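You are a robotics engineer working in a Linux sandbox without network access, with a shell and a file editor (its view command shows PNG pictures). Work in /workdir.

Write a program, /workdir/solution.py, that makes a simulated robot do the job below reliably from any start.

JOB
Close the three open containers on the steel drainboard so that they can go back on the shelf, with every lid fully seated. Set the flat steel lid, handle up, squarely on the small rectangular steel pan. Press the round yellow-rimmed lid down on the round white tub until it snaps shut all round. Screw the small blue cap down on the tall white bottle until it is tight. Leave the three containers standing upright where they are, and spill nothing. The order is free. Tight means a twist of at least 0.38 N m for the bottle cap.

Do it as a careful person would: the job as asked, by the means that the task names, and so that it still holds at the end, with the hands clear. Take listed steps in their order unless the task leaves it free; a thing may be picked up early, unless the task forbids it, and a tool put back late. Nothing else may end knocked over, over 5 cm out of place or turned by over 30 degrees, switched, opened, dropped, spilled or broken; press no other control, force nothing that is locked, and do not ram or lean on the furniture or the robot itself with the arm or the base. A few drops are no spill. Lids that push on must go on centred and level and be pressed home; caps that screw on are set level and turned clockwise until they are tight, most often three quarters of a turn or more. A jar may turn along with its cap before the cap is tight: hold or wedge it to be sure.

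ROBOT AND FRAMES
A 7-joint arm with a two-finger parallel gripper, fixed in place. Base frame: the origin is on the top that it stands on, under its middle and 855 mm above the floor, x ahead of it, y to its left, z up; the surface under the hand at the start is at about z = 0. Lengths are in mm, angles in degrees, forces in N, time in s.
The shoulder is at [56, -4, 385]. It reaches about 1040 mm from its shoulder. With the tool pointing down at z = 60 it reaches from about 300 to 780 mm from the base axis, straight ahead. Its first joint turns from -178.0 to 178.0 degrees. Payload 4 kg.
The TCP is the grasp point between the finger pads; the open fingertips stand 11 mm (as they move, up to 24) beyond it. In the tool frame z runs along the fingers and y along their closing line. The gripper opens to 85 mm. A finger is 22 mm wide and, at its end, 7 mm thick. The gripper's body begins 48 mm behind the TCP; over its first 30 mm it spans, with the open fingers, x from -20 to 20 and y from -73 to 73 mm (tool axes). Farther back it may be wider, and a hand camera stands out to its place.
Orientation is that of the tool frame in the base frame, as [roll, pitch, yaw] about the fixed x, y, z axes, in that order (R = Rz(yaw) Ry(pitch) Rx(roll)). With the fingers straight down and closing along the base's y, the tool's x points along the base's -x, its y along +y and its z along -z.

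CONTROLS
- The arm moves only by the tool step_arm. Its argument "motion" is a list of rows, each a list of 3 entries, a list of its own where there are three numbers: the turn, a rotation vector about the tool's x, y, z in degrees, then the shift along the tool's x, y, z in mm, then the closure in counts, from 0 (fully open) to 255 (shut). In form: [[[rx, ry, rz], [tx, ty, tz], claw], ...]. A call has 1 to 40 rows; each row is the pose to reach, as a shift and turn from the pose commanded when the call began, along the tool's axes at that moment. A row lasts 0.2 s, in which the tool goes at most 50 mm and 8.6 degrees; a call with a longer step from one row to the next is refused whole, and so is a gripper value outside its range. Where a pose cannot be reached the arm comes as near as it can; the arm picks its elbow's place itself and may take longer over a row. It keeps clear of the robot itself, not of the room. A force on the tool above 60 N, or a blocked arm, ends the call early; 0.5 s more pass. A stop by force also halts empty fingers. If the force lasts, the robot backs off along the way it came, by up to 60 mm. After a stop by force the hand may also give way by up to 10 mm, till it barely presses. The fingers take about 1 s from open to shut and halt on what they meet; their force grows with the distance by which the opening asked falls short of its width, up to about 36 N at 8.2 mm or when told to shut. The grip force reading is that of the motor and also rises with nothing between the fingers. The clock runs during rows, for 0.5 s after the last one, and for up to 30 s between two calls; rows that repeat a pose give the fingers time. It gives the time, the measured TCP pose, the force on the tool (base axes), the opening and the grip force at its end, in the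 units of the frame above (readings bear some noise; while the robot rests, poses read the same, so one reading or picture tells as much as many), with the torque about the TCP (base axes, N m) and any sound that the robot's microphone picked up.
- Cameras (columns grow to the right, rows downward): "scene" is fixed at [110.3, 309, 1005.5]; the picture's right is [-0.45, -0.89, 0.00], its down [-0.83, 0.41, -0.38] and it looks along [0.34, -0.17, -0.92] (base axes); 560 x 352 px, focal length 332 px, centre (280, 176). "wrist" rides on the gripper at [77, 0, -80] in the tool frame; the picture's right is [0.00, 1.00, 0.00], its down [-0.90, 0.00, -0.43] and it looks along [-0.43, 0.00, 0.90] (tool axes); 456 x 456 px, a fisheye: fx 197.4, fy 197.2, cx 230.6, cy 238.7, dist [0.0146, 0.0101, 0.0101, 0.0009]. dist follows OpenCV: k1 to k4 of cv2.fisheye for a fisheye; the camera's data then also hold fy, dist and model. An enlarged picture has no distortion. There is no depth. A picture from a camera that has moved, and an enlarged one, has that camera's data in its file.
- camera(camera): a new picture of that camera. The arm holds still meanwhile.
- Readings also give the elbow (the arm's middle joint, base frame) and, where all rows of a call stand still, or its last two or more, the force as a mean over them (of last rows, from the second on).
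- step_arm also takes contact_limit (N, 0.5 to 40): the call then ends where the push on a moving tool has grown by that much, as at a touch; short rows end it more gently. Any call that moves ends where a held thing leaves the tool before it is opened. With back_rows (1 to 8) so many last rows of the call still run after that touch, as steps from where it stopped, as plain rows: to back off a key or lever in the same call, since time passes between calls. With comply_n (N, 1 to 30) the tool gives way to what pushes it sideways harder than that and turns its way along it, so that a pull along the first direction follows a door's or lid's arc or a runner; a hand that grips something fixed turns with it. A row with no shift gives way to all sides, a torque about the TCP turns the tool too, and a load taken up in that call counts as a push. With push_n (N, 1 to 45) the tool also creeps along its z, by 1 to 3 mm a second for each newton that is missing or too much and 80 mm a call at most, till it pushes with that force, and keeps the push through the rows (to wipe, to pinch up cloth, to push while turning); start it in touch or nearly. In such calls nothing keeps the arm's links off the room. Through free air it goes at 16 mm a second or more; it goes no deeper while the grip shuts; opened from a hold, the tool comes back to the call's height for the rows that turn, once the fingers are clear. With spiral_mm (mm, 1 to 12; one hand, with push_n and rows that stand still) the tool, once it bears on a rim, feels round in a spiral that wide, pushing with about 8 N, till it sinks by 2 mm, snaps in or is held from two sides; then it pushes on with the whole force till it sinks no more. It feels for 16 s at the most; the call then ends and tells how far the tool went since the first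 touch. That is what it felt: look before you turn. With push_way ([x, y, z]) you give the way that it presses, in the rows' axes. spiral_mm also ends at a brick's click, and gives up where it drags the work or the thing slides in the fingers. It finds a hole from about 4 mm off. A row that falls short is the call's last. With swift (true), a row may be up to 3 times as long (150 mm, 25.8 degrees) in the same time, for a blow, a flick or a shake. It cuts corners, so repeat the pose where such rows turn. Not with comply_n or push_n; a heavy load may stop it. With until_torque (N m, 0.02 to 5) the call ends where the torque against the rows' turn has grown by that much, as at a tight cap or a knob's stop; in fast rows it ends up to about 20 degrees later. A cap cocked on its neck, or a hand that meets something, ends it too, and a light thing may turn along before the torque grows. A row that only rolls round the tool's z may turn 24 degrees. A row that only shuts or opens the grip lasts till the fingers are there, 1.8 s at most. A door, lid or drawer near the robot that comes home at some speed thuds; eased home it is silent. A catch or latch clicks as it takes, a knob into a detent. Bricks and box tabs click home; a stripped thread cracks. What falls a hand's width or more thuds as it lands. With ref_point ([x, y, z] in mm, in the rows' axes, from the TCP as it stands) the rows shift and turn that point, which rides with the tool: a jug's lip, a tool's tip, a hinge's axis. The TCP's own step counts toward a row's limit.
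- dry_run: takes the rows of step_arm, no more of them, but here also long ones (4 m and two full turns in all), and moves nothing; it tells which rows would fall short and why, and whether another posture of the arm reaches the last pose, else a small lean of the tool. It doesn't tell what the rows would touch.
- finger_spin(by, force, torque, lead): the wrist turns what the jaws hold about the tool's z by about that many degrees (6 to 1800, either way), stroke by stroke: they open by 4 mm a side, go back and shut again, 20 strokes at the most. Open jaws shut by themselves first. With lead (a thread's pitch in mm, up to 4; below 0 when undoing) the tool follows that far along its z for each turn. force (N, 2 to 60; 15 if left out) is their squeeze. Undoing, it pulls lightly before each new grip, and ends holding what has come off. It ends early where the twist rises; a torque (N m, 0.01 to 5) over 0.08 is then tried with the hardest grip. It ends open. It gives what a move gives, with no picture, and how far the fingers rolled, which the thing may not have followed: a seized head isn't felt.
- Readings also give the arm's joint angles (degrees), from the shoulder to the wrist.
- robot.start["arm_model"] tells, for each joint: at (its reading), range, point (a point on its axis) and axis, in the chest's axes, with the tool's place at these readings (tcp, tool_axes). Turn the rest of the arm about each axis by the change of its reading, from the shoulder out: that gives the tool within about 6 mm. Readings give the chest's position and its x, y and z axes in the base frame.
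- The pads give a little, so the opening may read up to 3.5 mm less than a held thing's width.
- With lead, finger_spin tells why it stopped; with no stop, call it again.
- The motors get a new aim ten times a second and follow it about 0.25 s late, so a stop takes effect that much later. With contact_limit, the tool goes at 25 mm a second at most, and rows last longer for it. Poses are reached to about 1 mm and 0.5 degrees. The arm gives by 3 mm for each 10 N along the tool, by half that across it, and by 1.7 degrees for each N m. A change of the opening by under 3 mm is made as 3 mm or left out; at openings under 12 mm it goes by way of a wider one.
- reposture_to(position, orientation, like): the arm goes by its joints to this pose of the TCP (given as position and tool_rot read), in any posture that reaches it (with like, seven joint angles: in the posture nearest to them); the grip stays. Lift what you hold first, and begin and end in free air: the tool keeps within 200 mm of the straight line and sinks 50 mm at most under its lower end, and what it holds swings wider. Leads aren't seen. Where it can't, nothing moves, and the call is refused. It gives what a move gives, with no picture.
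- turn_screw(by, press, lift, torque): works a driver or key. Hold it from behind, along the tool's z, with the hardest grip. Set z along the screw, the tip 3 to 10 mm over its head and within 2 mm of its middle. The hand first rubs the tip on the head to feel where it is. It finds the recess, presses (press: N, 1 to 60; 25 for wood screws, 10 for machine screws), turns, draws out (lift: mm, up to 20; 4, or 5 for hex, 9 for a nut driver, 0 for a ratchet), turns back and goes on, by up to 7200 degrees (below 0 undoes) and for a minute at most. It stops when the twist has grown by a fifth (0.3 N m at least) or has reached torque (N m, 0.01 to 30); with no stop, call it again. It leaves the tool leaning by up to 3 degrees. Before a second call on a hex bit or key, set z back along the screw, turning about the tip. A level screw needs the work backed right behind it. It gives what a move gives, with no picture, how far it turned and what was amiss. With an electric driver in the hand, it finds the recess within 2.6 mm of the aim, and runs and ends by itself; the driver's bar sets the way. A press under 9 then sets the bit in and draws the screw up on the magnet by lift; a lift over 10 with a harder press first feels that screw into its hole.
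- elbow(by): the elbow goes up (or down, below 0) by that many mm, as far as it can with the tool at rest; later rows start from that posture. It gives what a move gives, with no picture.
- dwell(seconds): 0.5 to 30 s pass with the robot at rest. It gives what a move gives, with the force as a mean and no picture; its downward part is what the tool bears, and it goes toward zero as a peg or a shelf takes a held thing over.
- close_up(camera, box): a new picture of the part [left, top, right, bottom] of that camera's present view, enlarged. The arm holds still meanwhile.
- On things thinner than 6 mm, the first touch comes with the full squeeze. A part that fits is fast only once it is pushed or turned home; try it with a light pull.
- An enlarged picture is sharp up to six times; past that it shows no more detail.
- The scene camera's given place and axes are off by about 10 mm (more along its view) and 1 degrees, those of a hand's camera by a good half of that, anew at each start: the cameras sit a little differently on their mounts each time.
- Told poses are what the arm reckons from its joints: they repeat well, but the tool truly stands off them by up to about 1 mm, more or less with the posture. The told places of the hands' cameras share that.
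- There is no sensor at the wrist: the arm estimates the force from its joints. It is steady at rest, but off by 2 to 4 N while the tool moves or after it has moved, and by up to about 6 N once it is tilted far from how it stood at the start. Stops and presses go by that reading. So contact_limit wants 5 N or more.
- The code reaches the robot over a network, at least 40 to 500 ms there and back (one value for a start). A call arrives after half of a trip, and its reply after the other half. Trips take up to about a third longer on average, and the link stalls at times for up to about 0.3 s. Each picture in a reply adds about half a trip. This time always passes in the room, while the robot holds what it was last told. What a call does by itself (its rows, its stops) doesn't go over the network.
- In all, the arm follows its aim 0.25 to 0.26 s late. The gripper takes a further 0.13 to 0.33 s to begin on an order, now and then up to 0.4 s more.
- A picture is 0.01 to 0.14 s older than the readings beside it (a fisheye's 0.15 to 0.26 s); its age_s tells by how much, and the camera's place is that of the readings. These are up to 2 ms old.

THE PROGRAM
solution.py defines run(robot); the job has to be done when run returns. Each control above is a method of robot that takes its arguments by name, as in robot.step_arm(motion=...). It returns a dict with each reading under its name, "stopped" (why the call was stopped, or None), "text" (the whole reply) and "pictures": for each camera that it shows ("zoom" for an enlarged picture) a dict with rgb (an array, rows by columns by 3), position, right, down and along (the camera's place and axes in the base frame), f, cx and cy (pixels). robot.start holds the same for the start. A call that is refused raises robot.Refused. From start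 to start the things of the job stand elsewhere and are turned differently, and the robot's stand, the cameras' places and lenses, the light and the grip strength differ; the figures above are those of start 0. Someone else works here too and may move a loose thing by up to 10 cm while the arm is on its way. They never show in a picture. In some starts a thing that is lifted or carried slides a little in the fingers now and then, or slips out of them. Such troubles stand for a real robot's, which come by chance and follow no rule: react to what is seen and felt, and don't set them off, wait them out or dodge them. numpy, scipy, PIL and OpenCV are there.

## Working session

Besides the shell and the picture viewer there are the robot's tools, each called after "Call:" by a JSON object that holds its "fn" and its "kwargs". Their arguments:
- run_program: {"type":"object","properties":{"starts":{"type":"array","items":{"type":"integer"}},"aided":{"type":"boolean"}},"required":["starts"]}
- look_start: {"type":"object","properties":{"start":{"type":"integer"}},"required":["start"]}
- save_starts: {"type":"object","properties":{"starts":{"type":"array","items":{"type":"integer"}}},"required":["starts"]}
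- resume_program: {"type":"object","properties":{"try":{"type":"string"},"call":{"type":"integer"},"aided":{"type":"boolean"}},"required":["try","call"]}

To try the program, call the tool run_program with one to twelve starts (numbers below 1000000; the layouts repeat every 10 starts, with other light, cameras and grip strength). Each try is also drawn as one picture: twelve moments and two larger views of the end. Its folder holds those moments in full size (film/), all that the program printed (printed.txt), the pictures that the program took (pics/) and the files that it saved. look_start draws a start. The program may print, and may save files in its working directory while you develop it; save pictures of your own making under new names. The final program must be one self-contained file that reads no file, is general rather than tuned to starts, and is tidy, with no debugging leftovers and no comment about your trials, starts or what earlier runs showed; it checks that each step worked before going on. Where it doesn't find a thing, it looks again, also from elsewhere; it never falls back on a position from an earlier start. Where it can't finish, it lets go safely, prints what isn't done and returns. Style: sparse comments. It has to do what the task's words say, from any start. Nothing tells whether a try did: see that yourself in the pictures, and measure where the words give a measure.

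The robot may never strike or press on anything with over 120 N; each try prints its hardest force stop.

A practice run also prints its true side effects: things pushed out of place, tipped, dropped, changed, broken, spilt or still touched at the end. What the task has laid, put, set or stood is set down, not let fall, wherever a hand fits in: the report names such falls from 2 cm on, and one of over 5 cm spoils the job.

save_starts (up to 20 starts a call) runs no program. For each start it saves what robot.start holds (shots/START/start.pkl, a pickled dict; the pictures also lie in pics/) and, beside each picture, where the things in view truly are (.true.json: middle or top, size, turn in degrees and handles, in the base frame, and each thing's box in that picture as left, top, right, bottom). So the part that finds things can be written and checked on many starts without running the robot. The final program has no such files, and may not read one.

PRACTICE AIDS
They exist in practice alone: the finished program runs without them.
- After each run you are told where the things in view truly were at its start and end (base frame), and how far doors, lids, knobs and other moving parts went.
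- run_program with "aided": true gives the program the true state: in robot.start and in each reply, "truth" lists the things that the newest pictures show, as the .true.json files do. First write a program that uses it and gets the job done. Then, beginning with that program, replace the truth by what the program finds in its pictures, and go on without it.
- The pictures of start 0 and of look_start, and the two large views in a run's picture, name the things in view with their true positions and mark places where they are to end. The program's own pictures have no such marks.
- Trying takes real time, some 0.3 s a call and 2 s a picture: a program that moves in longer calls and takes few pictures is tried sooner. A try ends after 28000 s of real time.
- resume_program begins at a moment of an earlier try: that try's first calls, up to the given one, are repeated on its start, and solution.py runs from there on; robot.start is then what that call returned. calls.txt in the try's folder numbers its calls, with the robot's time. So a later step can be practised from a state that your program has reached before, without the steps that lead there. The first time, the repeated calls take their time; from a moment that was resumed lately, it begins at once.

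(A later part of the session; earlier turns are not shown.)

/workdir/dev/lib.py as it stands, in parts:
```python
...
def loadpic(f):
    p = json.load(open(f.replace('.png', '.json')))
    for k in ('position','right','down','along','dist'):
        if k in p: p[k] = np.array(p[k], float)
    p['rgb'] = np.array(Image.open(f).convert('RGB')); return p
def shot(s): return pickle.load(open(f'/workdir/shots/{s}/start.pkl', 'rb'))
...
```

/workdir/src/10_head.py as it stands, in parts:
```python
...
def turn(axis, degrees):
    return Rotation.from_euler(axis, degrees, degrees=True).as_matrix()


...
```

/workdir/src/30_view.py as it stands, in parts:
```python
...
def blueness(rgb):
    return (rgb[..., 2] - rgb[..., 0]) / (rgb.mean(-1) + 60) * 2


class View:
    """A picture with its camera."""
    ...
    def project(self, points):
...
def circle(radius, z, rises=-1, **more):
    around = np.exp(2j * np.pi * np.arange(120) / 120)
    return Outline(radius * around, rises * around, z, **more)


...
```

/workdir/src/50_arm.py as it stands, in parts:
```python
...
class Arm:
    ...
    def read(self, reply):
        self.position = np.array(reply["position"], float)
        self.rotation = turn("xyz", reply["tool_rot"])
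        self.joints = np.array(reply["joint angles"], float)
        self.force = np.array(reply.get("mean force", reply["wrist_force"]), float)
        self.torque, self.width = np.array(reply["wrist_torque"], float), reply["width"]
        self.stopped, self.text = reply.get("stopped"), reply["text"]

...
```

```bash
cd /workdir && cat src/80_jobs.py
```

```text
# Heights of the TCP (mm) and the width between the pads at each grip.
CAP_GRIP, CAP_WIDTH = 25.0, 44.5
HANDLE_GRIP, HANDLE_WIDTH = 37.0, 7.6
RIM_GRIP, RIM_WIDTH = 5.5, 9.2
FINGERTIP = 24.4
LID_AHEAD = 69.4          # from the TCP to the middle of the pinched lid
LID_INSIDE = 22.0         # from the basin's edge to the middle of the lid, ready for the pinch
LAY_PITCH, LAY_HEIGHT = 8.0, 127.5
PLATE_BALLS = np.array([(x, y, 33, 35) for x in (-58, 0, 58) for y in (-52, 0, 52)], float)


def cap_grip(place, foot, upright, lean, back=0.0):
    """The pose that holds the cap with its underside at that height, or lies so far back from it."""
    tool = upright @ turn("y", lean)
    return at(place, foot + 9 + abs(lean) / 10) - (CAP_GRIP - 9 + back) * tool[:, 2], tool


class Worker:
    """Does the three jobs. Each can be begun again wherever it broke off."""

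    def __init__(self, robot):
        things = make_things()
        self.lid, self.cap, self.tub, self.pan, self.plate, self.bottle = things
        self.space = Space(things)
        self.arm = Arm(robot, self.space)
        eyes = Eyes(robot, self.arm)
        eyes.find_room([eyes.view(picture, camera) for camera, picture in robot.start["pictures"].items()])
        self.scout = Scout(self.arm, eyes, self.bottle)
        self.held, self.way_in = None, None

    def attempt(self, job):
        for _ in range(6):
            try:
                self.clear_hand()
                if not self.space.surveyed:
                    self.scout.survey()
                if not self.scout.calibrated:
                    self.scout.calibrate(self.lid)
                job()
                return True
            except Trouble as trouble:
                print(f"Trouble: {trouble}")
                with suppress(Trouble):
                    self.clear_hand()
                self.space.surveyed &= isinstance(trouble, Moved)
        return False

    def grip(self, thing, width, balls, way_in):
        arm = self.arm
        arm.move(opening=0, hold=2)
        if abs(arm.width - width) > 3:
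            arm.move(opening=width + 20, hold=2)
            raise Trouble(f"the grip missed the {thing.name}")
        self.held, self.way_in = (thing, width), way_in
        arm.load, arm.level_axis = np.array(balls, float), arm.rotation[2]
        self.space.things.remove(thing)

    def check_grip(self):
        thing, width = self.held
        if abs(self.arm.width - width) > 3:
            raise Trouble(f"the {thing.name} has slipped out")

    def hand_over(self, place=None):
        """The held thing is no longer carried."""
        thing, _ = self.held
        thing.on, self.held = place, None
        thing.pose = place.pose if place else thing.pose
        self.arm.load, self.arm.level_axis = NO_LOAD, None
        self.space.things = [other for other in (self.lid, self.cap, self.tub, self.pan, self.plate, self.bottle)]

    def clear_hand(self):
        """Sets a held thing back where it was taken, and withdraws."""
        arm = self.arm
        if self.held and abs(arm.width - self.held[1]) < 3:
            arm.rise(arm.position[2] + 40)
            arm.travel([self.way_in])
            for place, tool in self.way_in[1:]:
                if arm.move(place, tool, contact_limit=8):
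                    break
        if self.held:
            arm.move(opening=self.held[1] + 20, hold=2)
            self.hand_over()
        if arm.position[2] < 290:
            arm.move(arm.position - 45 * arm.rotation[:, 2], step=8)
            arm.rise(290)

    # The tub

    def close_tub(self):
        if not self.lid.on:
            self.scout.find(self.tub)
            self.slide_lid_over_edge()
            self.pinch_lid()
            self.lay_lid()
        self.press_lid()

    def pinch_paths(self, middle):
        paths = []
        for yaw in self.space.room[2] + np.arange(50, 131, 10):
            for side in (1, -1):
                grip = at(middle, RIM_GRIP) - LID_AHEAD * heading(yaw)
                back = grip - 45 * heading(yaw)
                paths.append([(place, sideways(yaw, side)) for place in (at(back, 170), back, grip, at(grip, 170))])
        return paths

    def place_at_edge(self):
        """Where the lid should overhang the basin: near, with a free way there and room for the pinch."""
        lid, space = self.lid, self.space
        x = space.to_room(lid.summit)[0]
        places = [space.to_base((spot, LID_INSIDE, 0)) for spot in (x, *range(-440, -199, 40))]
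        options = [(place, path) for place in places for path in self.pinch_paths(place)]
        bias = []
        for place, path in options:
            gaps = post_gaps(np.linspace(lid.summit, place, 12), space.posts([lid])).min(1) - lid.radius
            bias.append(apart(place, lid.pose) / 12 + 10 * max(0, min(gaps[0], 12) - gaps.min()))
        return options[self.arm.plan([path for _, path in options], np.array(bias), [lid], 40)[0]][0]

    def slide_lid_over_edge(self):
        """The lid is too wide for the jaws and too flat to get under, so it is slid till it overhangs."""
        arm, lid, level = self.arm, self.lid, self.lid.top + 23.6
        goal = self.place_at_edge()
        arm.move(opening=30)

        def paths():
            return [path + [(at(goal, z), path[0][1]) for z in (level, 60)] for path in descents(lid, (level,))]

        for _ in range(6):
            path = self.scout.approach(lid, paths, skip=[lid])
            along, inside, _ = self.space.to_room(at(lid.pose, 0)) - self.space.to_room(goal)
            if abs(inside) < 6 and abs(along) < 20:
                return
            behind = 8 * heading(bearing(lid.pose - goal))
            arm.go(*path[1])
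            arm.feel_to(at(lid.pose + behind, level + 12))
            self.scout.confirm(lid)
            if not arm.touch(level - 5):
                raise Moved("the fingers missed the yellow lid")
            arm.move(hold=3, push_n=18)
            arm.move(at(goal + behind, arm.position[2]), step=12, push_n=18)
            arm.move(arm.position + 20 * UP, step=5)
            arm.rise(150)
            lid.pose = goal + 0.1 * (lid.pose - goal)
        raise Trouble("the yellow lid does not slide to the edge")

    def pinch_lid(self):
        arm, lid = self.arm, self.lid
        arm.move(opening=40)
        paths = self.pinch_paths(lid.pose)
        path = paths[arm.travel(paths, skip=[lid])]
        self.scout.confirm(lid)
        arm.feel_to(path[1][0])
        arm.feel_to(path[2][0], step=6)
        self.grip(lid, RIM_WIDTH, [(0, 0, LID_AHEAD, 60)], path[:1:-1])
        arm.feel_to(at(arm.position, 15))
        arm.feel_to(at(arm.position + 45 * heading(self.space.room[2] + 90), 55))
        arm.go(at(arm.position, 150), step=15)
        self.check_grip()

    def lay_lid(self):
        """The far side of the lid goes over the rim; the near side follows as the fingers draw back."""
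        arm, tub = self.arm, self.tub
        side = np.sign(arm.rotation[2, 1])
        for _ in range(3):
            paths = []
            for yaw in ALL_ROUND:
                tool, ahead = sideways(yaw, side, LAY_PITCH), heading(yaw)
                low = at(tub.pose, LAY_HEIGHT) - LID_AHEAD * np.cos(np.radians(LAY_PITCH)) * ahead
                paths.append([(place, tool) for place in (at(low, 230), low, low - 45 * ahead, at(low - 45 * ahead, 200))])
            path = paths[arm.travel(paths, skip=[tub], opening=16)]
            self.check_grip()
            with suppress(Moved):
                self.scout.confirm(tub)
                break
            self.scout.find(tub)
        arm.feel_to(path[1][0] + 17 * UP)
        arm.move(path[1][0], step=2, contact_limit=6)
        self.check_grip()
        arm.move(opening=16, hold=3)
        self.hand_over(tub)
        arm.move(arm.position + (path[2][0] - path[1][0]), step=2)
        arm.go(*path[3])

    def press_lid(self):
        arm, lid = self.arm, self.lid
        level = self.tub.top + 5 + FINGERTIP
        arm.move(opening=0)

        def paths():
            return [path + [(path[-1][0] + radius * heading(a), path[-1][1]) for a in range(0, 360, 60)]
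                    for radius in (42, 20) for path in descents(lid, (level,), ALL_ROUND[::2])]

        try:
            path = self.scout.approach(lid, paths, np.repeat((0, 60), len(paths()) // 2), skip=[lid, self.tub])
        except Trouble:
            lid.on = None
            raise
        arm.go(*path[1])
        snapped, heights = False, []
        for spot, _ in path[2:]:
            arm.feel_to(at(spot, level + 10))
            arm.touch(level - 8)
            snapped |= "snap" in arm.text
            arm.move(hold=6, push_n=30)
            snapped |= "snap" in arm.text
            heights.append(arm.position[2] - FINGERTIP)
            arm.move(arm.position + 32 * UP, step=10)
        print("tub", snapped, np.round(heights, 1))
        if not snapped:
            raise Trouble("the yellow lid did not snap shut")

    # The pan

    def close_pan(self):
        arm, plate, pan = self.arm, self.plate, self.pan
        if not plate.on:
            self.scout.find(pan)
            self.take_plate()
            arm.feel_to(at(arm.position, 60))
            arm.go(at(arm.position, 140), step=15)
            self.check_grip()
            path = self.scout.approach(pan, self.ways_to_pan, strictness=0.5, skip=[pan], opening=30)
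            arm.go(*path[1], step=20)
            self.set_plate(*path[2])
        for _ in range(4):
            self.scout.find(plate)
            print("plate", plate.pose - pan.pose)
            if apart(plate.pose, pan.pose) < 2.5 and abs(wrap(plate.pose[2] - pan.pose[2], 180)) < 1.5:
                return
            self.take_plate()
            arm.go(arm.position + 10 * UP, step=5)
            self.set_plate(at(pan.pose, arm.position[2]), turn("z", wrap(pan.pose[2] - plate.pose[2], 180)) @ arm.rotation)
        raise Trouble("the steel lid does not sit squarely")

    def ways_to_pan(self):
        """The held lid hides what is under it, so these paths begin beside the pan."""
        pan, paths = self.pan, []
        for distance in (160, 200, 300):
            for yaw in pan.pose[2] + ALL_ROUND:
                place, tool = overlook(pan, yaw, distance, 0.4 * distance - 20)
                square = downward(yaw - wrap(yaw - pan.pose[2], 180))
                paths.append([(place, tool)] + [(at(pan.pose, z), square) for z in (place[2], pan.seat + HANDLE_GRIP + 12)])
        return paths

    def take_plate(self):
        arm, plate = self.arm, self.plate
        height = plate.foot + HANDLE_GRIP
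        arm.move(opening=40)
        path = self.scout.approach(plate, lambda: descents(plate, (height + 30, height), plate.pose[2] + np.array([0, 180])), skip=[plate, plate.on])
        arm.go(*path[1])
        arm.feel_to(path[2][0])
        self.scout.confirm(plate)
        arm.feel_to(path[3][0])
        self.grip(plate, HANDLE_WIDTH, PLATE_BALLS, path[1:])

    def set_plate(self, place, tool):
        arm = self.arm
        arm.feel_to(place, rotation=tool)
        if not arm.touch(self.pan.seat + HANDLE_GRIP - 10):
            raise Trouble("the steel lid does not meet the pan")
        self.check_grip()
        arm.move(opening=40, hold=2)
        self.hand_over(self.pan)
        arm.rise(180)

    # The bottle

    def close_bottle(self):
        if not self.cap.on:
            self.scout.find(self.bottle)
            self.set_cap(self.take_cap())
        self.screw_cap()

    def take_cap(self):
        """Grips the cap, leaning away from a close neighbour if need be; gives the lean."""
        arm, cap, leans = self.arm, self.cap, (0, 25, -25)

        def paths():
            return [[(place, tool)] + [cap_grip(cap.pose, 0, tool, lean, back) for back in (place[2] - 25, 30, 0)]
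                    for lean in leans for (place, tool), _ in descents(cap, ())]

        arm.move(opening=65)
        path = self.scout.approach(cap, paths, np.repeat(np.abs(leans), len(paths()) // 3), skip=[cap])
        arm.go(*path[1])
        arm.feel_to(path[2][0])
        self.scout.confirm(cap)
        arm.feel_to(path[3][0])
        self.grip(cap, CAP_WIDTH, [(0, 0, 16, 24)], path[1:])
        arm.feel_to(path[2][0])
        arm.go(*path[1], step=15)
        self.check_grip()
        return round(np.degrees(np.arcsin(path[3][1][2, 0])))

    def set_cap(self, lean):
        arm, bottle = self.arm, self.bottle

        def paths():
            views = [path[0] for path in descents(bottle, ())]
            return [[view] + [cap_grip(bottle.pose, bottle.top + above, view[1], lean) for above in (25, 10, -12)] for view in views]

        path = self.scout.approach(bottle, paths, skip=[bottle], opening=60)
        arm.go(*path[1], step=20)
        arm.go(*path[2], step=15)
        self.check_grip()
        arm.touch(path[3][0][2] - 8)
        self.check_grip()
        arm.move(opening=60, hold=2)
        self.hand_over(bottle)
        arm.move(arm.position + 35 * UP, step=8)

    def screw_cap(self):
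        arm, cap = self.arm, self.cap
        height = cap.foot + CAP_GRIP - 2

        def paths():
            return [path + [(path[-1][0], path[-1][1] @ turn("z", a)) for a in (80, 160)] for path in descents(cap, (height + 30, height))]

        path = self.scout.approach(cap, paths, skip=[cap, self.bottle])
        arm.go(*path[1])
        arm.go(*path[2], step=15)
        arm.feel_to(path[3][0])
        arm.move(opening=0, hold=2)
        axis, tool = arm.position, arm.rotation
        for _ in range(4):
            arm.move(hold=5, push_n=20)
            seated = arm.move(rotation=tool @ turn("z", 160), push_n=20, until_torque=0.18)
            print("stroke", seated, arm.position, arm.torque, bearing(tool[:, 0]) - bearing(arm.rotation[:, 0]))
            arm.move(hold=6, push_n=1)
            arm.move(opening=60, hold=1)
            arm.go(at(axis, axis[2] - 2), tool)
            arm.move(opening=0, hold=2)
            if seated:
                break
        arm.move(hold=8, push_n=42)
        arm.move(rotation=tool @ turn("z", 30), push_n=42)
        print("tight", arm.position, arm.force, arm.torque)
        arm.move(hold=8, push_n=1)
        arm.move(opening=60, hold=1)
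        arm.rise(320)


def run(robot):
    worker = Worker(robot)
    jobs = {"the tub": worker.close_tub, "the pan": worker.close_pan, "the bottle": worker.close_bottle}
    undone = [name for name, job in jobs.items() if not worker.attempt(job)]
    with suppress(Trouble):
        worker.clear_hand()
    print(f"Not closed: {', '.join(undone)}." if undone else "All three containers are closed.")
```

```bash
cd /workdir && cat dev/wrap.py dev/quick.py dev/x5.py dev/mock.py dev/mont.py
```

```text
# ---- dev wrapper (aided): logs estimates against the truth
import pickle, traceback, time
NAMES = {'blue cap': 'bottle cap', 'yellow lid': 'lid', 'bottle': 'pot detergent bottle', 'tub': 'soda crystals tub', 'pan': 'sixth size steel pan', 'steel lid': 'steel pan lid'}
np.set_printoptions(precision=1, suppress=True, linewidth=200)
_S = dict(truth={}, log=[], calls=0, time=0, last=[0, 0])
class _Proxy:
    def __init__(s, robot): s.robot = robot; s.start = robot.start; s.Refused = robot.Refused; s.note(robot.start)
    def note(s, r):
        _S['time'] = r.get('time', _S['time'])
        for t in r.get('truth', []) if r.get('pictures') else []:
            old = _S['truth'].get(t['name'])
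            if old and t['name'] in (NAMES['bottle'], NAMES['tub'], NAMES['pan']) and apart(old['centre'], t['centre']) > 4: print('  !! moved', t['name'], old['centre'], t['centre'])
            _S['truth'][t['name']] = t
    def __getattr__(s, name):
        def call(**k):
            r = getattr(s.robot, name)(**k); _S['calls'] += 1; s.note(r)
            heard = [l for l in r['text'].split('\n') if l.startswith('heard')]
            if heard or (r.get('stopped') and k.get('contact_limit', 9) > 6): print(f"  [{_S['calls']}] {name}", heard, str(r.get('stopped'))[:110], r.get('position'), r.get('width'))
            return r
        return call
_match, _fit, _sight, _cu = match, fit, Scout.sight, Eyes.close_up
def match(*a, **k):
    r = _match(*a, **k); _S['last'][0] = r[1]; return r
def fit(*a, **k):
    r = _fit(*a, **k); _S['last'][1] = r[1]; _S['pose'] = r[0]; return r
def _close_up(self, point, radius):
    v = _cu(self, point, radius); _S['view'] = v; return v
Eyes.close_up = _close_up
_look = Eyes.look
def _look2(self):
    v = _look(self); _S['view'] = v; return v
Eyes.look = _look2
def _sight2(self, thing, reach, *a, **k):
    guess = thing.pose
    p = _sight(self, thing, reach, *a, **k); t = _S['truth'].get(NAMES[thing.name]); e = None
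    if t:
        e = _S['pose'] - [*t['centre'][:2], t['yaw']]; e[2] = wrap(e[2], 180) * thing.square
    print(f"  [{_S['calls']}] t{_S['time']:.0f} sight {thing.name} r{reach} {'ok' if p is not None else 'FAIL'} sc {_S['last'][0]:.2f} sh {_S['last'][1]:.2f} err {e} z {t and t['centre'][2]} tilt {t and t.get('tilt')} cam {self.arm.position[2]:.0f}")
    v = _S['view']; _S['log'].append(dict(name=thing.name, reach=reach, foot=thing.foot, guess=guess, pic=v.picture, error=self.eyes.error, truth=dict(_S['truth']), position=self.arm.position, rotation=self.arm.rotation, call=_S['calls']))
    return p
Scout.sight = _sight2
def _announce(cls, name):
    f = getattr(cls, name)
    def g(self, *a, **k):
        print(f"[{_S['calls']}] t{_S['time']:.0f} {name}"); return f(self, *a, **k)
    setattr(cls, name, g)
for _n in ('slide_lid_over_edge', 'pinch_lid', 'lay_lid', 'press_lid', 'take_plate', 'set_plate', 'take_cap', 'set_cap', 'screw_cap'): _announce(Worker, _n)
for _n in ('survey', 'calibrate'): _announce(Scout, _n)
_bs = Scout.bottle_strayed
def _bs2(self, path):
    r = _bs(self, path)
    if r: print('  bottle strayed?')
    return r
Scout.bottle_strayed = _bs2
_run = run
def run(robot):
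    t = time.process_time()
    try: _run(_Proxy(robot))
    except Exception: traceback.print_exc(file=__import__('sys').stdout)
    print('calls', _S['calls'], 'time', _S['time'], 'cpu', round(time.process_time() - t))
    pickle.dump(_S['log'], open('log.pkl', 'wb'))


# ---- dev (aided): truth instead of sight; runs experiment(w, robot)
import pickle, traceback, time
NAMES = {'blue cap': 'bottle cap', 'yellow lid': 'lid', 'bottle': 'pot detergent bottle', 'tub': 'soda crystals tub', 'pan': 'sixth size steel pan', 'steel lid': 'steel pan lid'}
np.set_printoptions(precision=1, suppress=True, linewidth=200)
_S = dict(truth={}, calls=0, time=0, last=None)
class _Proxy:
    def __init__(s, robot): s.robot = robot; s.start = robot.start; s.Refused = robot.Refused; s.note(robot.start)
    def note(s, r):
        _S['time'] = r.get('time', _S['time'])
        for t in r.get('truth', []) if r.get('pictures') else []: _S['truth'][t['name']] = t
    def __getattr__(s, name):
        def call(**k):
            r = getattr(s.robot, name)(**k); _S['calls'] += 1; s.note(r); _S['last'] = r
            heard = [l for l in r['text'].split('\n') if l.startswith('heard')]
            if heard or (r.get('stopped') and k.get('contact_limit', 9) > 6 and 'until_torque' not in k): print(f"  [{_S['calls']}] {name}", heard, str(r.get('stopped'))[:110], r.get('position'), r.get('width'))
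            return r
        return call
def TR(thing, cam='wrist'):
    if cam: _S['robot'].camera(camera=cam)
    return _S['truth'].get(NAMES[thing.name])
def _pose(thing):
    t = _S['truth'].get(NAMES[thing.name]); return None if t is None else np.array([*t['centre'][:2], t['yaw'] * thing.square], float)
def _survey(self):
    space = self.space
    rooms = [np.r_[(turn('z', a) @ [-x, -y, 0])[:2], a] for x, y, a in ((-648, 146, 0), (-648, 196, 0), (-598, 146, 0), (-598, 146, -45), (-598, 196, -45))]
    space.room = min(rooms, key=lambda r: np.linalg.norm((r - space.room) * (1, 1, 5))); space.surveyed = False
    self.arm.rise(330)
    for place, yaw, lean in [(None, 0, 0)] + SURVEY:
        with suppress(NoRoom):
          if place: self.arm.travel([[(space.to_base(place), downward(space.room[2] + yaw + more) @ turn("y", -lean))] for more in (-30, 0, 30)])
        _S['robot'].camera(camera='scene'); _S['robot'].camera(camera='wrist')
        if all(_pose(t) is not None for t in space.things): break
    for t in space.things: t.pose = _pose(t)
    space.surveyed = True; self.calibrated = True
Scout.survey = _survey
Scout.real_sight = Scout.sight
def _sight(self, thing, *a, **k):
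    _S['robot'].camera(camera='wrist'); return _pose(thing)
Scout.sight = _sight
Scout.bottle_strayed = lambda *a: False
def run(robot):
    try:
        _S['robot'] = robot = _Proxy(robot); w = Worker(robot); w.scout.survey(); experiment(w, robot)
    except Exception: traceback.print_exc(file=__import__('sys').stdout)
    print('calls', _S['calls'], 'time', _S['time'])
def experiment(w, robot):
    arm, cap, bottle = w.arm, w.cap, w.bottle
    w.scout.find(bottle); w.set_cap(w.take_cap())
    height = cap.foot + CAP_GRIP - 2
    def paths():
        return [path + [(path[-1][0], path[-1][1] @ turn("z", a)) for a in (60, 120)] for path in descents(cap, (height + 30, height))]
    path = w.scout.approach(cap, paths, skip=[cap, bottle])
    arm.go(*path[1]); arm.go(*path[2], step=15)
    r0 = []
    def rel():
        c, b = TR(cap), TR(bottle, None); r = c['yaw'] - b['yaw']; r0.append(r)
        return f"turned {(r0[0] - r) % 360:.0f} bot {b['yaw']:.0f} {b['centre'][:2]} cap {c['yaw']:.0f} {c['centre']} w {arm.width}"
    arm.feel_to(path[3][0], rotation=path[3][1]); arm.move(opening=0, hold=2); G = _S['last']['grasp_force']; print('grip', G, arm.width, rel())
    axis, tool = arm.position, arm.rotation
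    for k in range(2):
        arm.move(hold=4, push_n=12); arm.move(rotation=tool @ turn('z', 117), push_n=12, twist=20)
        arm.move(hold=4, push_n=1); arm.move(opening=60)
        if k == 0: arm.move(rotation=tool, twist=20); arm.move(opening=0, hold=2)
    print(rel()); arm.rise(330); arm.move(opening=33)
    for lean in (55, 82):
        c = at(TR(cap)['centre'], 241)
        def pose(yaw, above):
            tool = downward(yaw) @ turn('y', lean)
            return c + above * UP - tool @ (-11, 0, 23.4), tool
        paths = [[pose(yaw, 60), pose(yaw, 12), pose(yaw, 0), pose(yaw - 20, 0), pose(yaw - 40, 0), pose(yaw - 40, 60)] for yaw in ALL_ROUND]
        i = arm.travel(paths, skip=[cap, bottle]); path, yaw = paths[i], ALL_ROUND[i]
        arm.feel_to(path[1][0]); f0 = arm.force; arm.touch(path[2][0][2] - 8); top = arm.position
        print('lean', lean, 'yaw', yaw, 'x up', arm.rotation[2, 0].round(2), 'touch', top - path[2][0], f0, arm.torque, arm.joints)
        for d in (10, 6, None, None, None):
            f = arm.force - f0
            arm.move(arm.position + at(f / 2.5, -(d or np.clip((48 - f[2]) / 3, -3, 5))), step=3, hold=1); print('  push', arm.force - f0, arm.position - top, arm.width)
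        for k in range(4):
            spin = turn('z', -10); arm.move(c + spin @ (arm.position - c), spin @ arm.rotation, hold=0)
            print('  ', arm.force - f0, arm.torque[2], rel())
        arm.move(arm.position + 70 * UP, step=8)
# kinematic mock: python dev/mock.py first last  (seed>=10 moves one thing)
exec(open('/workdir/dev/lib.py').read())
import io, contextlib, traceback
KEY = {'blue cap': 'cap', 'yellow lid': 'lid', 'bottle': 'bottle', 'tub': 'tub', 'pan': 'pan', 'steel lid': 'plate'}
LAY = {}
for f in DATA:
    s = int(f.split('start')[1].split('/')[0])
    if s % 10 not in LAY and s != 19: LAY[s % 10] = [e for e in pickle.load(open(f, 'rb'))['log'] if e['tag'] == 'survey5 wrist'][0]['truth']
class Mock:
    class Refused(Exception): pass
    def __init__(s, seed):
        s.start = shot(seed % 40); s.K = Kinematics(s.start); s.q = np.array(s.start['joint angles']); s.w = 85.; s.calls = 0; s.short = 0
        s.T = {k: np.array(v, float) for k, v in LAY[seed % 10].items()}; s.moved = None; s.hold = None
        sp = Space([]); sp.room = true_room(seed); rng = np.random.default_rng(seed)
        R = dict(cap=23, lid=59, bottle=42, tub=56, pan=100, plate=100)
        while seed >= 10:
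            k = rng.choice(list(R)); p = s.T[k] + np.r_[heading(rng.uniform(0, 360))[:2] * rng.uniform(40, 100), 0]; x, y, _ = sp.to_room(at(p, 0))
            if x < 10 - R[k] and R[k] < y < 726 - R[k] and x > -690 + R[k] and box_gaps(at(p, 20), STAND[None])[0] > R[k] and all(apart(p, s.T[m]) > R[k] + R[m] for m in R if m != k):
                s.T[k] = p; s.moved = k; break
    def reply(s, stopped=None):
        p, R = (a[0] for a in s.K.forward(s.q[None])[:2]); s.calls += 1
        return {'position': p, 'tool_rot': Rotation.from_matrix(R).as_euler('xyz', degrees=True), 'joint angles': s.q, 'wrist_force': [0, 0, 0], 'wrist_torque': [0, 0, .6], 'width': s.w, 'stopped': stopped, 'text': 'heard: snap'}
    def reposture_to(s, position, orientation, like): s.q = np.array(like); s.watch(); return s.reply()
    def watch(s):
        a = s.worker.arm
        if a.space.surveyed:
            c, r, _ = s.K.balls(s.q[None], hand_balls(s.w)); g = min(post_gaps(c[0], [(*s.T['bottle'][:2], 40, 185)]).min(1) - r); s.gap = min(getattr(s, 'gap', 999), g if s.worker.cap in a.space.things and not s.worker.cap.on else 999)
    def step_arm(s, motion, **k):
        p, R = (a[0] for a in s.K.forward(s.q[None])[:2])
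        for rv, t, claw in motion:
            q, ok = s.K.inverse(s.q[None], (p + R @ t)[None], (R @ Rotation.from_rotvec(rv, degrees=True).as_matrix())[None], 6); s.q = q[0]; s.watch()
            if not ok[0]: s.short += 1; break
        s.w = max(85 * (1 - claw / 255), s.hold or 0)
        if s.w > (s.hold or 0): s.hold = None
        if k.get('push_n') == 18: s.T['lid'][:2] += .9 * (R @ motion[-1][1])[:2]
        return s.reply('touch' if k.get('contact_limit') == 5 or 'until_torque' in k else None)
def trial(seed):
    robot = Mock(seed)
    def truth(t): return robot.T[KEY[t.name]] * (1, 1, t.square) if not t.on else t.on.pose.copy()
    Eyes.find_room = lambda self, v: setattr(self.space, 'room', true_room(seed)); Eyes.refine_room = lambda *a: 0
    Eyes.view = Eyes.look = lambda *a: 0
    def search(self):
        for t in self.space.things[::-1]: t.pose = truth(t)
        self.space.surveyed = True
    Scout.search = search; Scout.calibrate = lambda self, lid: setattr(self, 'calibrated', True)
    Scout.sight = lambda self, t, *a: truth(t); Scout.bottle_strayed = lambda *a: False
    def grip(self, thing, width, *a, **k): robot.hold = width; return GRIP(self, thing, width, *a, **k)
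    Worker.grip = grip
    w = robot.worker = Worker(robot); t0 = time.time(); out = []
    for job in (w.close_tub, w.close_pan, w.close_bottle):
        try:
            w.clear_hand()
            if not w.space.surveyed: w.scout.survey()
            with contextlib.redirect_stdout(io.StringIO()): job()
        except Trouble as e:
            out.append(f"{e} @ {[f.name for f in traceback.extract_tb(e.__traceback__)][1:]}"); w.held and w.hand_over()
    print(seed, robot.moved, 'calls', robot.calls, 'short', robot.short, 'bottle gap', round(robot.gap), 'cpu', round(time.time() - t0), out, flush=True)
GRIP = Worker.grip
for seed in (range(int(sys.argv[1]), int(sys.argv[2])) if len(sys.argv) == 3 else map(int, sys.argv[2:])): trial(seed)
import sys
from PIL import Image, ImageDraw
out, cols, size = sys.argv[1], int(sys.argv[2]), int(sys.argv[3]); fs = sys.argv[4:]
ims = [Image.open(f).convert('RGB') for f in fs]
ims = [i.resize((size, int(i.height * size / i.width)), Image.LANCZOS) for i in ims]
h = max(i.height for i in ims)
W = Image.new('RGB', (size * cols, h * ((len(ims) + cols - 1) // cols)))
for k, i in enumerate(ims):
    ImageDraw.Draw(i).text((3, 3), '/'.join(fs[k].split('/')[-3:]).replace('pics/', '')[-36:], fill=(255, 0, 255))
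    W.paste(i, (k % cols * size, k // cols * h))
W.save(out)
```

```bash
cd /workdir && ls; ls runs | tail -30; ls runs/025_start1/pics | tail -30; cat runs/025_start1/printed.txt | head -50; cat dev/lib.py
```

```text
dev
pics
runs
shots
solution.py
src
start0
024_start1
024_start2
024_start3
024_start4
025_start1
025_start2
025_start3
025_start4
025_start5
025_start8
026_start2
026_start3
026_start4
026_start5
026_start7
026_start9
027_start12
027_start14
027_start2
027_start4
027_start5
027_start9
028_start12
028_start2
028_start4
028_start9
029_start12
029_start2
029_start4
029_start9
104_wrist.json
104_wrist.png
107_wrist.json
107_wrist.png
116_wrist.json
116_wrist.png
120_wrist.json
120_wrist.png
125_wrist.json
125_wrist.png
127_wrist.json
127_wrist.png
132_wrist.json
132_wrist.png
134_wrist.json
134_wrist.png
136_wrist.json
136_wrist.png
138_wrist.json
138_wrist.png
140_wrist.json
140_wrist.png
142_wrist.json
142_wrist.png
145_wrist.json
145_wrist.png
147_wrist.json
147_wrist.png
149_wrist.json
149_wrist.png
grip 30.6 47.6 turned 0 bot -157 [346.0, 81.0] cap -105 [349.0, 85.0, 238.0] w 47.6 hand -75
p10 [0.01] [-2.3  0.4  7. ] [ 0.6  0.  -0.2] turned 84 bot 177 [346.0, 90.0] cap 145 [349.0, 85.0, 237.0] w 47.6 hand 175
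p10 [-0.07] [1.3 0.1 8.5] [ 1.4  0.4 -1.2] turned 152 bot 137 [357.0, 84.0] cap 37 [351.0, 85.0, 238.0] w 44.7 hand 175
W 30 touch [357.6  84.  269.9] [0.3 0.5 0.5] turned 151 bot 137 [357.0, 84.0] cap 38 [351.0, 86.0, 238.0] w 29.9 hand -75
pushed [ 1.3 -2.5 -7.8] [-5.  -3.8 36.1] turned 151 bot 137 [359.0, 85.0] cap 38 [352.0, 85.0, 237.0] w 32.8 hand -75
eased [ 0.2 -3.  -9. ] [-5.5 -4.  42.4]
eased [-2.  -4.3 -9. ] [-5.4 -1.8 44.2]
p44 [0.28] [-1.6  4.5 42.4] [ 0.1 -1.2 -9. ] turned 152 bot 127 [361.0, 87.0] cap 27 [351.0, 87.0, 237.0] w 33.5 hand -86
p44 [0.42] [ 2.3  2.8 42.8] [ 1.  -2.6 -9. ] turned 155 bot 119 [363.0, 84.0] cap 16 [353.0, 86.0, 237.0] w 34.1 hand -98
p44 [0.41] [ 1.   4.1 44.5] [ 1.2 -2.8 -8.9] turned 161 bot 113 [363.0, 82.0] cap 4 [354.0, 86.0, 237.0] w 34.1 hand -110
  [111] step_arm [] stopped in row 1: the force on the tool passed its limit at 60 N (the readings are from after the stop); the c [358.0, 80.0, 262.0] 31.2
p44 [0.06] [-1.8 -1.2  5.3] [ 0.4 -4.  -7.9] turned 162 bot 108 [364.0, 80.0] cap -2 [354.0, 85.0, 236.0] w 31.2 hand -116
p44 [0.12] [ 0.6  2.6 27.2] [ 5.7 -3.1 -8.4] turned 164 bot 98 [369.0, 80.0] cap -14 [360.0, 87.0, 236.0] w 32.0 hand -127
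p44 [0.28] [ 1.7  3.2 40.5] [ 8.8 -4.5 -9.1] turned 167 bot 91 [371.0, 77.0] cap -24 [363.0, 85.0, 236.0] w 33.5 hand -139
undo [0.05] [-1.7 -2.3 41.2] turned 160 bot 91 [371.0, 77.0] cap -17 [361.0, 84.0, 235.0] w 35.9 hand -128
undo [0.05] [-3.1 -5.3 41.1] turned 148 bot 91 [371.0, 77.0] cap -5 [359.0, 81.0, 234.0] w 38.5 hand -116
  [121] step_arm [] stopped in row 4: the held thing left the tool; the commanded pose is now the measured one [360.3, 79.1, 268.0] 25.2
up turned 152 bot 91 [371.0, 77.0] cap -9 [354.0, 83.0, 232.0] w 25.2 hand -116
calls 122 time 195.0
import glob, pickle, json, time, sys
from PIL import Image
for _f in sorted(glob.glob('/workdir/src/*.py')):
    exec(compile(open(_f).read(), _f, 'exec'))
def loadpic(f):
    p = json.load(open(f.replace('.png', '.json')))
    for k in ('position','right','down','along','dist'):
        if k in p: p[k] = np.array(p[k], float)
    p['rgb'] = np.array(Image.open(f).convert('RGB')); return p
def shot(s): return pickle.load(open(f'/workdir/shots/{s}/start.pkl', 'rb'))
def shot_truth(s):
    T = {}
    for c in ('wrist', 'scene'):
        for t in json.load(open(f'/workdir/shots/{s}/pics/000_{c}.true.json'))['things']: T[t['name']] = t
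    return T
FR = {l: (-648, 146, 0) for l in range(7)}; FR[1] = (-648, 196, 0); FR[7] = (-598, 146, 0); FR[8] = (-598, 146, -45); FR[9] = (-598, 196, -45)
def true_room(s):
    x, y, a = FR[s % 10]; o = turn('z', a) @ [-x, -y, 0]; return np.array([o[0], o[1], a])
np.set_printoptions(precision=2, suppress=True, linewidth=170)
DATA = sorted([f for f in glob.glob('/workdir/runs/019_*/log.pkl') + glob.glob('/workdir/runs/020_*/log.pkl') if '019_start6/' not in f], key=lambda f: int(f.split('start')[1].split('/')[0]))
def load(f):
    d = pickle.load(open(f, 'rb')); s = int(f.split('start')[1].split('/')[0])
    class R: start = dict(d['start'], pictures=dict(wrist=d['log'][0]['pic']))
    arm = Arm(R, Space([])); eyes = Eyes(R, arm)
    try: eyes.error = pickle.load(open('/workdir/dev/cal.pkl', 'rb'))[s]
    except Exception: pass
    L = {e['tag']: e for e in d['log']}
    def view(tag, masked=True):
        e = L[tag]; arm.joints, arm.width, arm.position, arm.rotation = e['joints'], e['width'], e['position'], e['rotation']
        return eyes.view(e['pic'], 'scene' if tag.endswith('scene') else 'wrist') if masked else eyes.on_hand(e['pic'])
    return s, L, view, eyes
```

```bash
cd /workdir && ls runs/025_start1/pics | head -60 | grep png; sed -n 50,95p runs/025_start1/calls.txt | cut -c1-220; python dev/mont.py /tmp/m.png 3 456 runs/025_start1/pics/06*.png runs/025_start1/pics/07*.png
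```

```text
000_scene.png
000_wrist.png
001_scene.png
002_wrist.png
023_scene.png
024_wrist.png
025_scene.png
026_wrist.png
044_scene.png
045_wrist.png
052_wrist.png
062_wrist.png
068_wrist.png
078_wrist.png
094_wrist.png
104_wrist.png
107_wrist.png
116_wrist.png
120_wrist.png
125_wrist.png
127_wrist.png
132_wrist.png
134_wrist.png
136_wrist.png
138_wrist.png
140_wrist.png
142_wrist.png
145_wrist.png
147_wrist.png
149_wrist.png
50 93.2 s step_arm
51 97.1 s step_arm
52 98.2 s step_arm
53 99.3 s step_arm
54 99.5 s camera
55 101.7 s step_arm
56 102.8 s step_arm
57 104.7 s step_arm
58 106.8 s step_arm
59 108.7 s step_arm
60 111.5 s reposture_to
61 112.6 s step_arm
62 112.8 s camera
63 114.6 s step_arm
64 115.6 s step_arm
65 116.7 s step_arm
66 117.8 s step_arm
67 121.3 s step_arm
68 123.1 s step_arm
69 125.0 s step_arm
70 128.2 s reposture_to
71 131.3 s step_arm
72 132.4 s step_arm
73 133.5 s step_arm
74 133.7 s camera
75 135.3 s step_arm
76 136.3 s step_arm
77 138.4 s step_arm
78 140.5 s step_arm
79 141.6 s step_arm
80 142.7 s step_arm
81 144.4 s step_arm
82 144.6 s camera
83 146.3 s step_arm
84 149.9 s step_arm
85 150.1 s camera
86 151.9 s step_arm
87 153.4 s step_arm
88 155.8 s step_arm
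89 157.6 s step_arm
90 159.3 s step_arm
91 162.9 s step_arm
92 163.1 s camera
93 164.9 s step_arm
94 166.4 s step_arm
95 168.8 s step_arm
```

View /tmp/m.png

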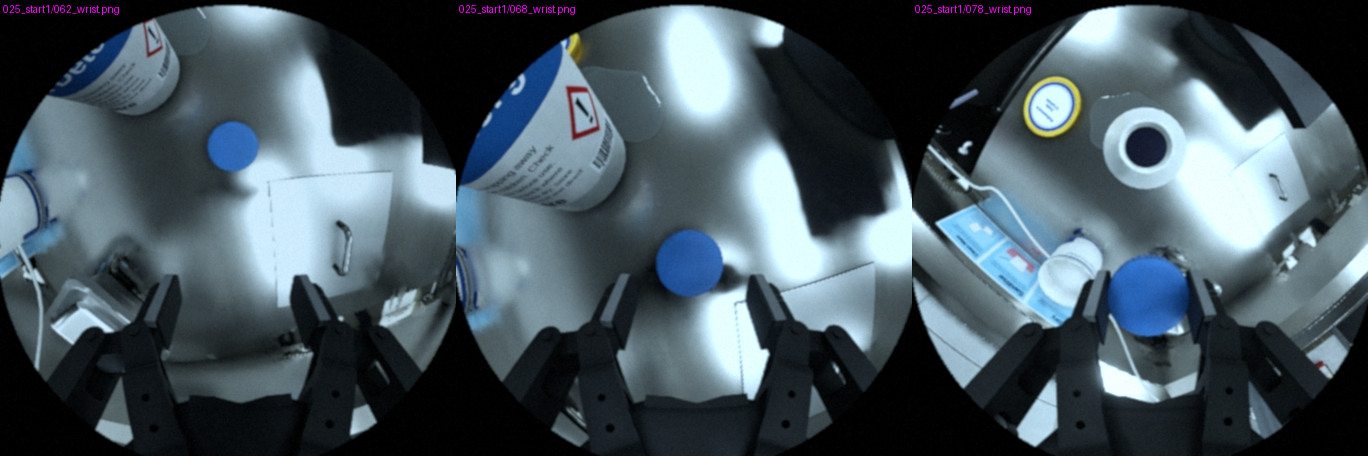

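```bash
cd /workdir && cat > dev/h1.py <<'EOF'
exec(open('/workdir/dev/lib.py').read())
import os
# in-hand cap pictures: project expected top circle
out=[]
for run in sys.argv[1:]:
    for f in sorted(glob.glob(f'runs/{run}/pics/*_wrist.png')):
        p=loadpic(f); v=View(p)
        b=blueness(v.rgb)
        roi=b[250:345,190:275]
        m=(roi>0.9)
        if m.sum()>3000 and m.sum()<7000 and p['position'][2]>330 :
            ys,xs=np.nonzero(m)
            print(f, m.sum(), xs.mean().round(1)+190, ys.mean().round(1)+250, ys.min()+250, ys.max()+250, p['position'][2])
            out.append(Image.fromarray(p['rgb'][230:370,160:300]).resize((420,420),Image.LANCZOS)); break
W=Image.new('RGB',(420*3,420*((len(out)+2)//3)))
for k,i in enumerate(out): W.paste(i,(k%3*420,k//3*420))
W.save('/tmp/m.png')
EOF
python dev/h1.py 025_start1 025_start2 025_start3 025_start4 025_start5 025_start8
```

```text
runs/025_start1/pics/078_wrist.png 5226 235.3 295.5 255 337 377.0
runs/025_start8/pics/058_wrist.png 3325 234.8 277.3 250 308 376.7
```

View /tmp/m.png

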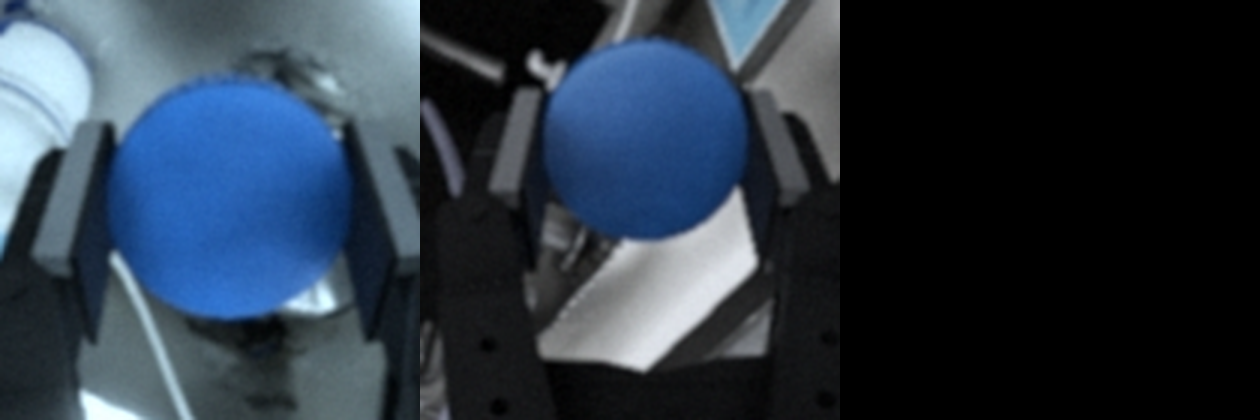

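```bash
cd /workdir && cat > dev/h1.py <<'EOF'
exec(open('/workdir/dev/lib.py').read())
import os
out=[]
for run in sys.argv[1:]:
    s=int(run.split('start')[1]); st=shot(s); L=st['pictures']['wrist']; R0=turn('xyz',st['tool_rot'])
    off=(L['position']-np.array(st['position']))@R0; ax={k:np.array(L[k])@R0 for k in ('right','down','along')}
    for f in sorted(glob.glob(f'runs/{run}/pics/*_wrist.png')):
        p=loadpic(f); z=p['position'][2]
        v=View({**p,**ax,'position':off})
        c=v.project(np.array([0,0,7.])).astype(int)
        b=blueness(v.rgb)[c[1]-8:c[1]+8,c[0]-8:c[0]+8].mean()
        if b>0.4 and z>330:
            print(f,b,off,p['f'])
            im=np.array(Image.fromarray(p['rgb'][c[1]-70:c[1]+70,c[0]-70:c[0]+70]).resize((420,420),Image.LANCZOS))
            a=np.linspace(0,6.28,40)
            for zz,col in ((7,(255,255,0)),(25,(255,0,0))):
                for q in v.project(np.c_[22.5*np.cos(a),22.5*np.sin(a),zz+0*a]): cv2.circle(im,tuple(((q-c+70.5)*3).astype(int).tolist()),1,col,-1)
            cv2.putText(im,run,(5,15),0,.5,(255,0,255)); out.append(Image.fromarray(im)); break
W=Image.new('RGB',(420*4,420*((len(out)+3)//4)))
for k,i in enumerate(out): W.paste(i,(k%4*420,k//4*420))
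W.save('/tmp/m.png')
EOF
python dev/h1.py 024_start1 025_start1 025_start2 025_start3 025_start4 025_start5 025_start8 026_start7 026_start9 027_start12 027_start14
```

```text
runs/024_start1/pics/000_wrist.png 0.8409268 [ 77.53   1.16 -78.87] 197.4
runs/025_start1/pics/000_wrist.png 0.8409268 [ 77.53   1.16 -78.87] 197.4
runs/025_start2/pics/051_wrist.png 0.5855568 [ 77.9  -0.3 -79.2] 197.4
runs/025_start3/pics/065_wrist.png 0.78086 [ 76.94   1.1  -78.86] 197.4
runs/025_start4/pics/055_wrist.png 0.57165754 [ 75.7  -0.4 -78.7] 197.4
runs/025_start5/pics/049_wrist.png 0.6527132 [ 75.84   0.6  -78.77] 197.4
runs/025_start8/pics/058_wrist.png 1.2553442 [ 77.94   0.8  -78.86] 197.4
runs/026_start7/pics/059_wrist.png 0.49150687 [ 78.5  -0.3 -79. ] 197.4
runs/026_start9/pics/060_wrist.png 1.4885006 [ 77.3   1.4 -78.6] 197.4
runs/027_start12/pics/047_wrist.png 1.2211518 [ 75.86  -0.17 -78.93] 197.4
runs/027_start14/pics/063_wrist.png 0.73330134 [ 75.56  -0.59 -78.83] 197.4
```

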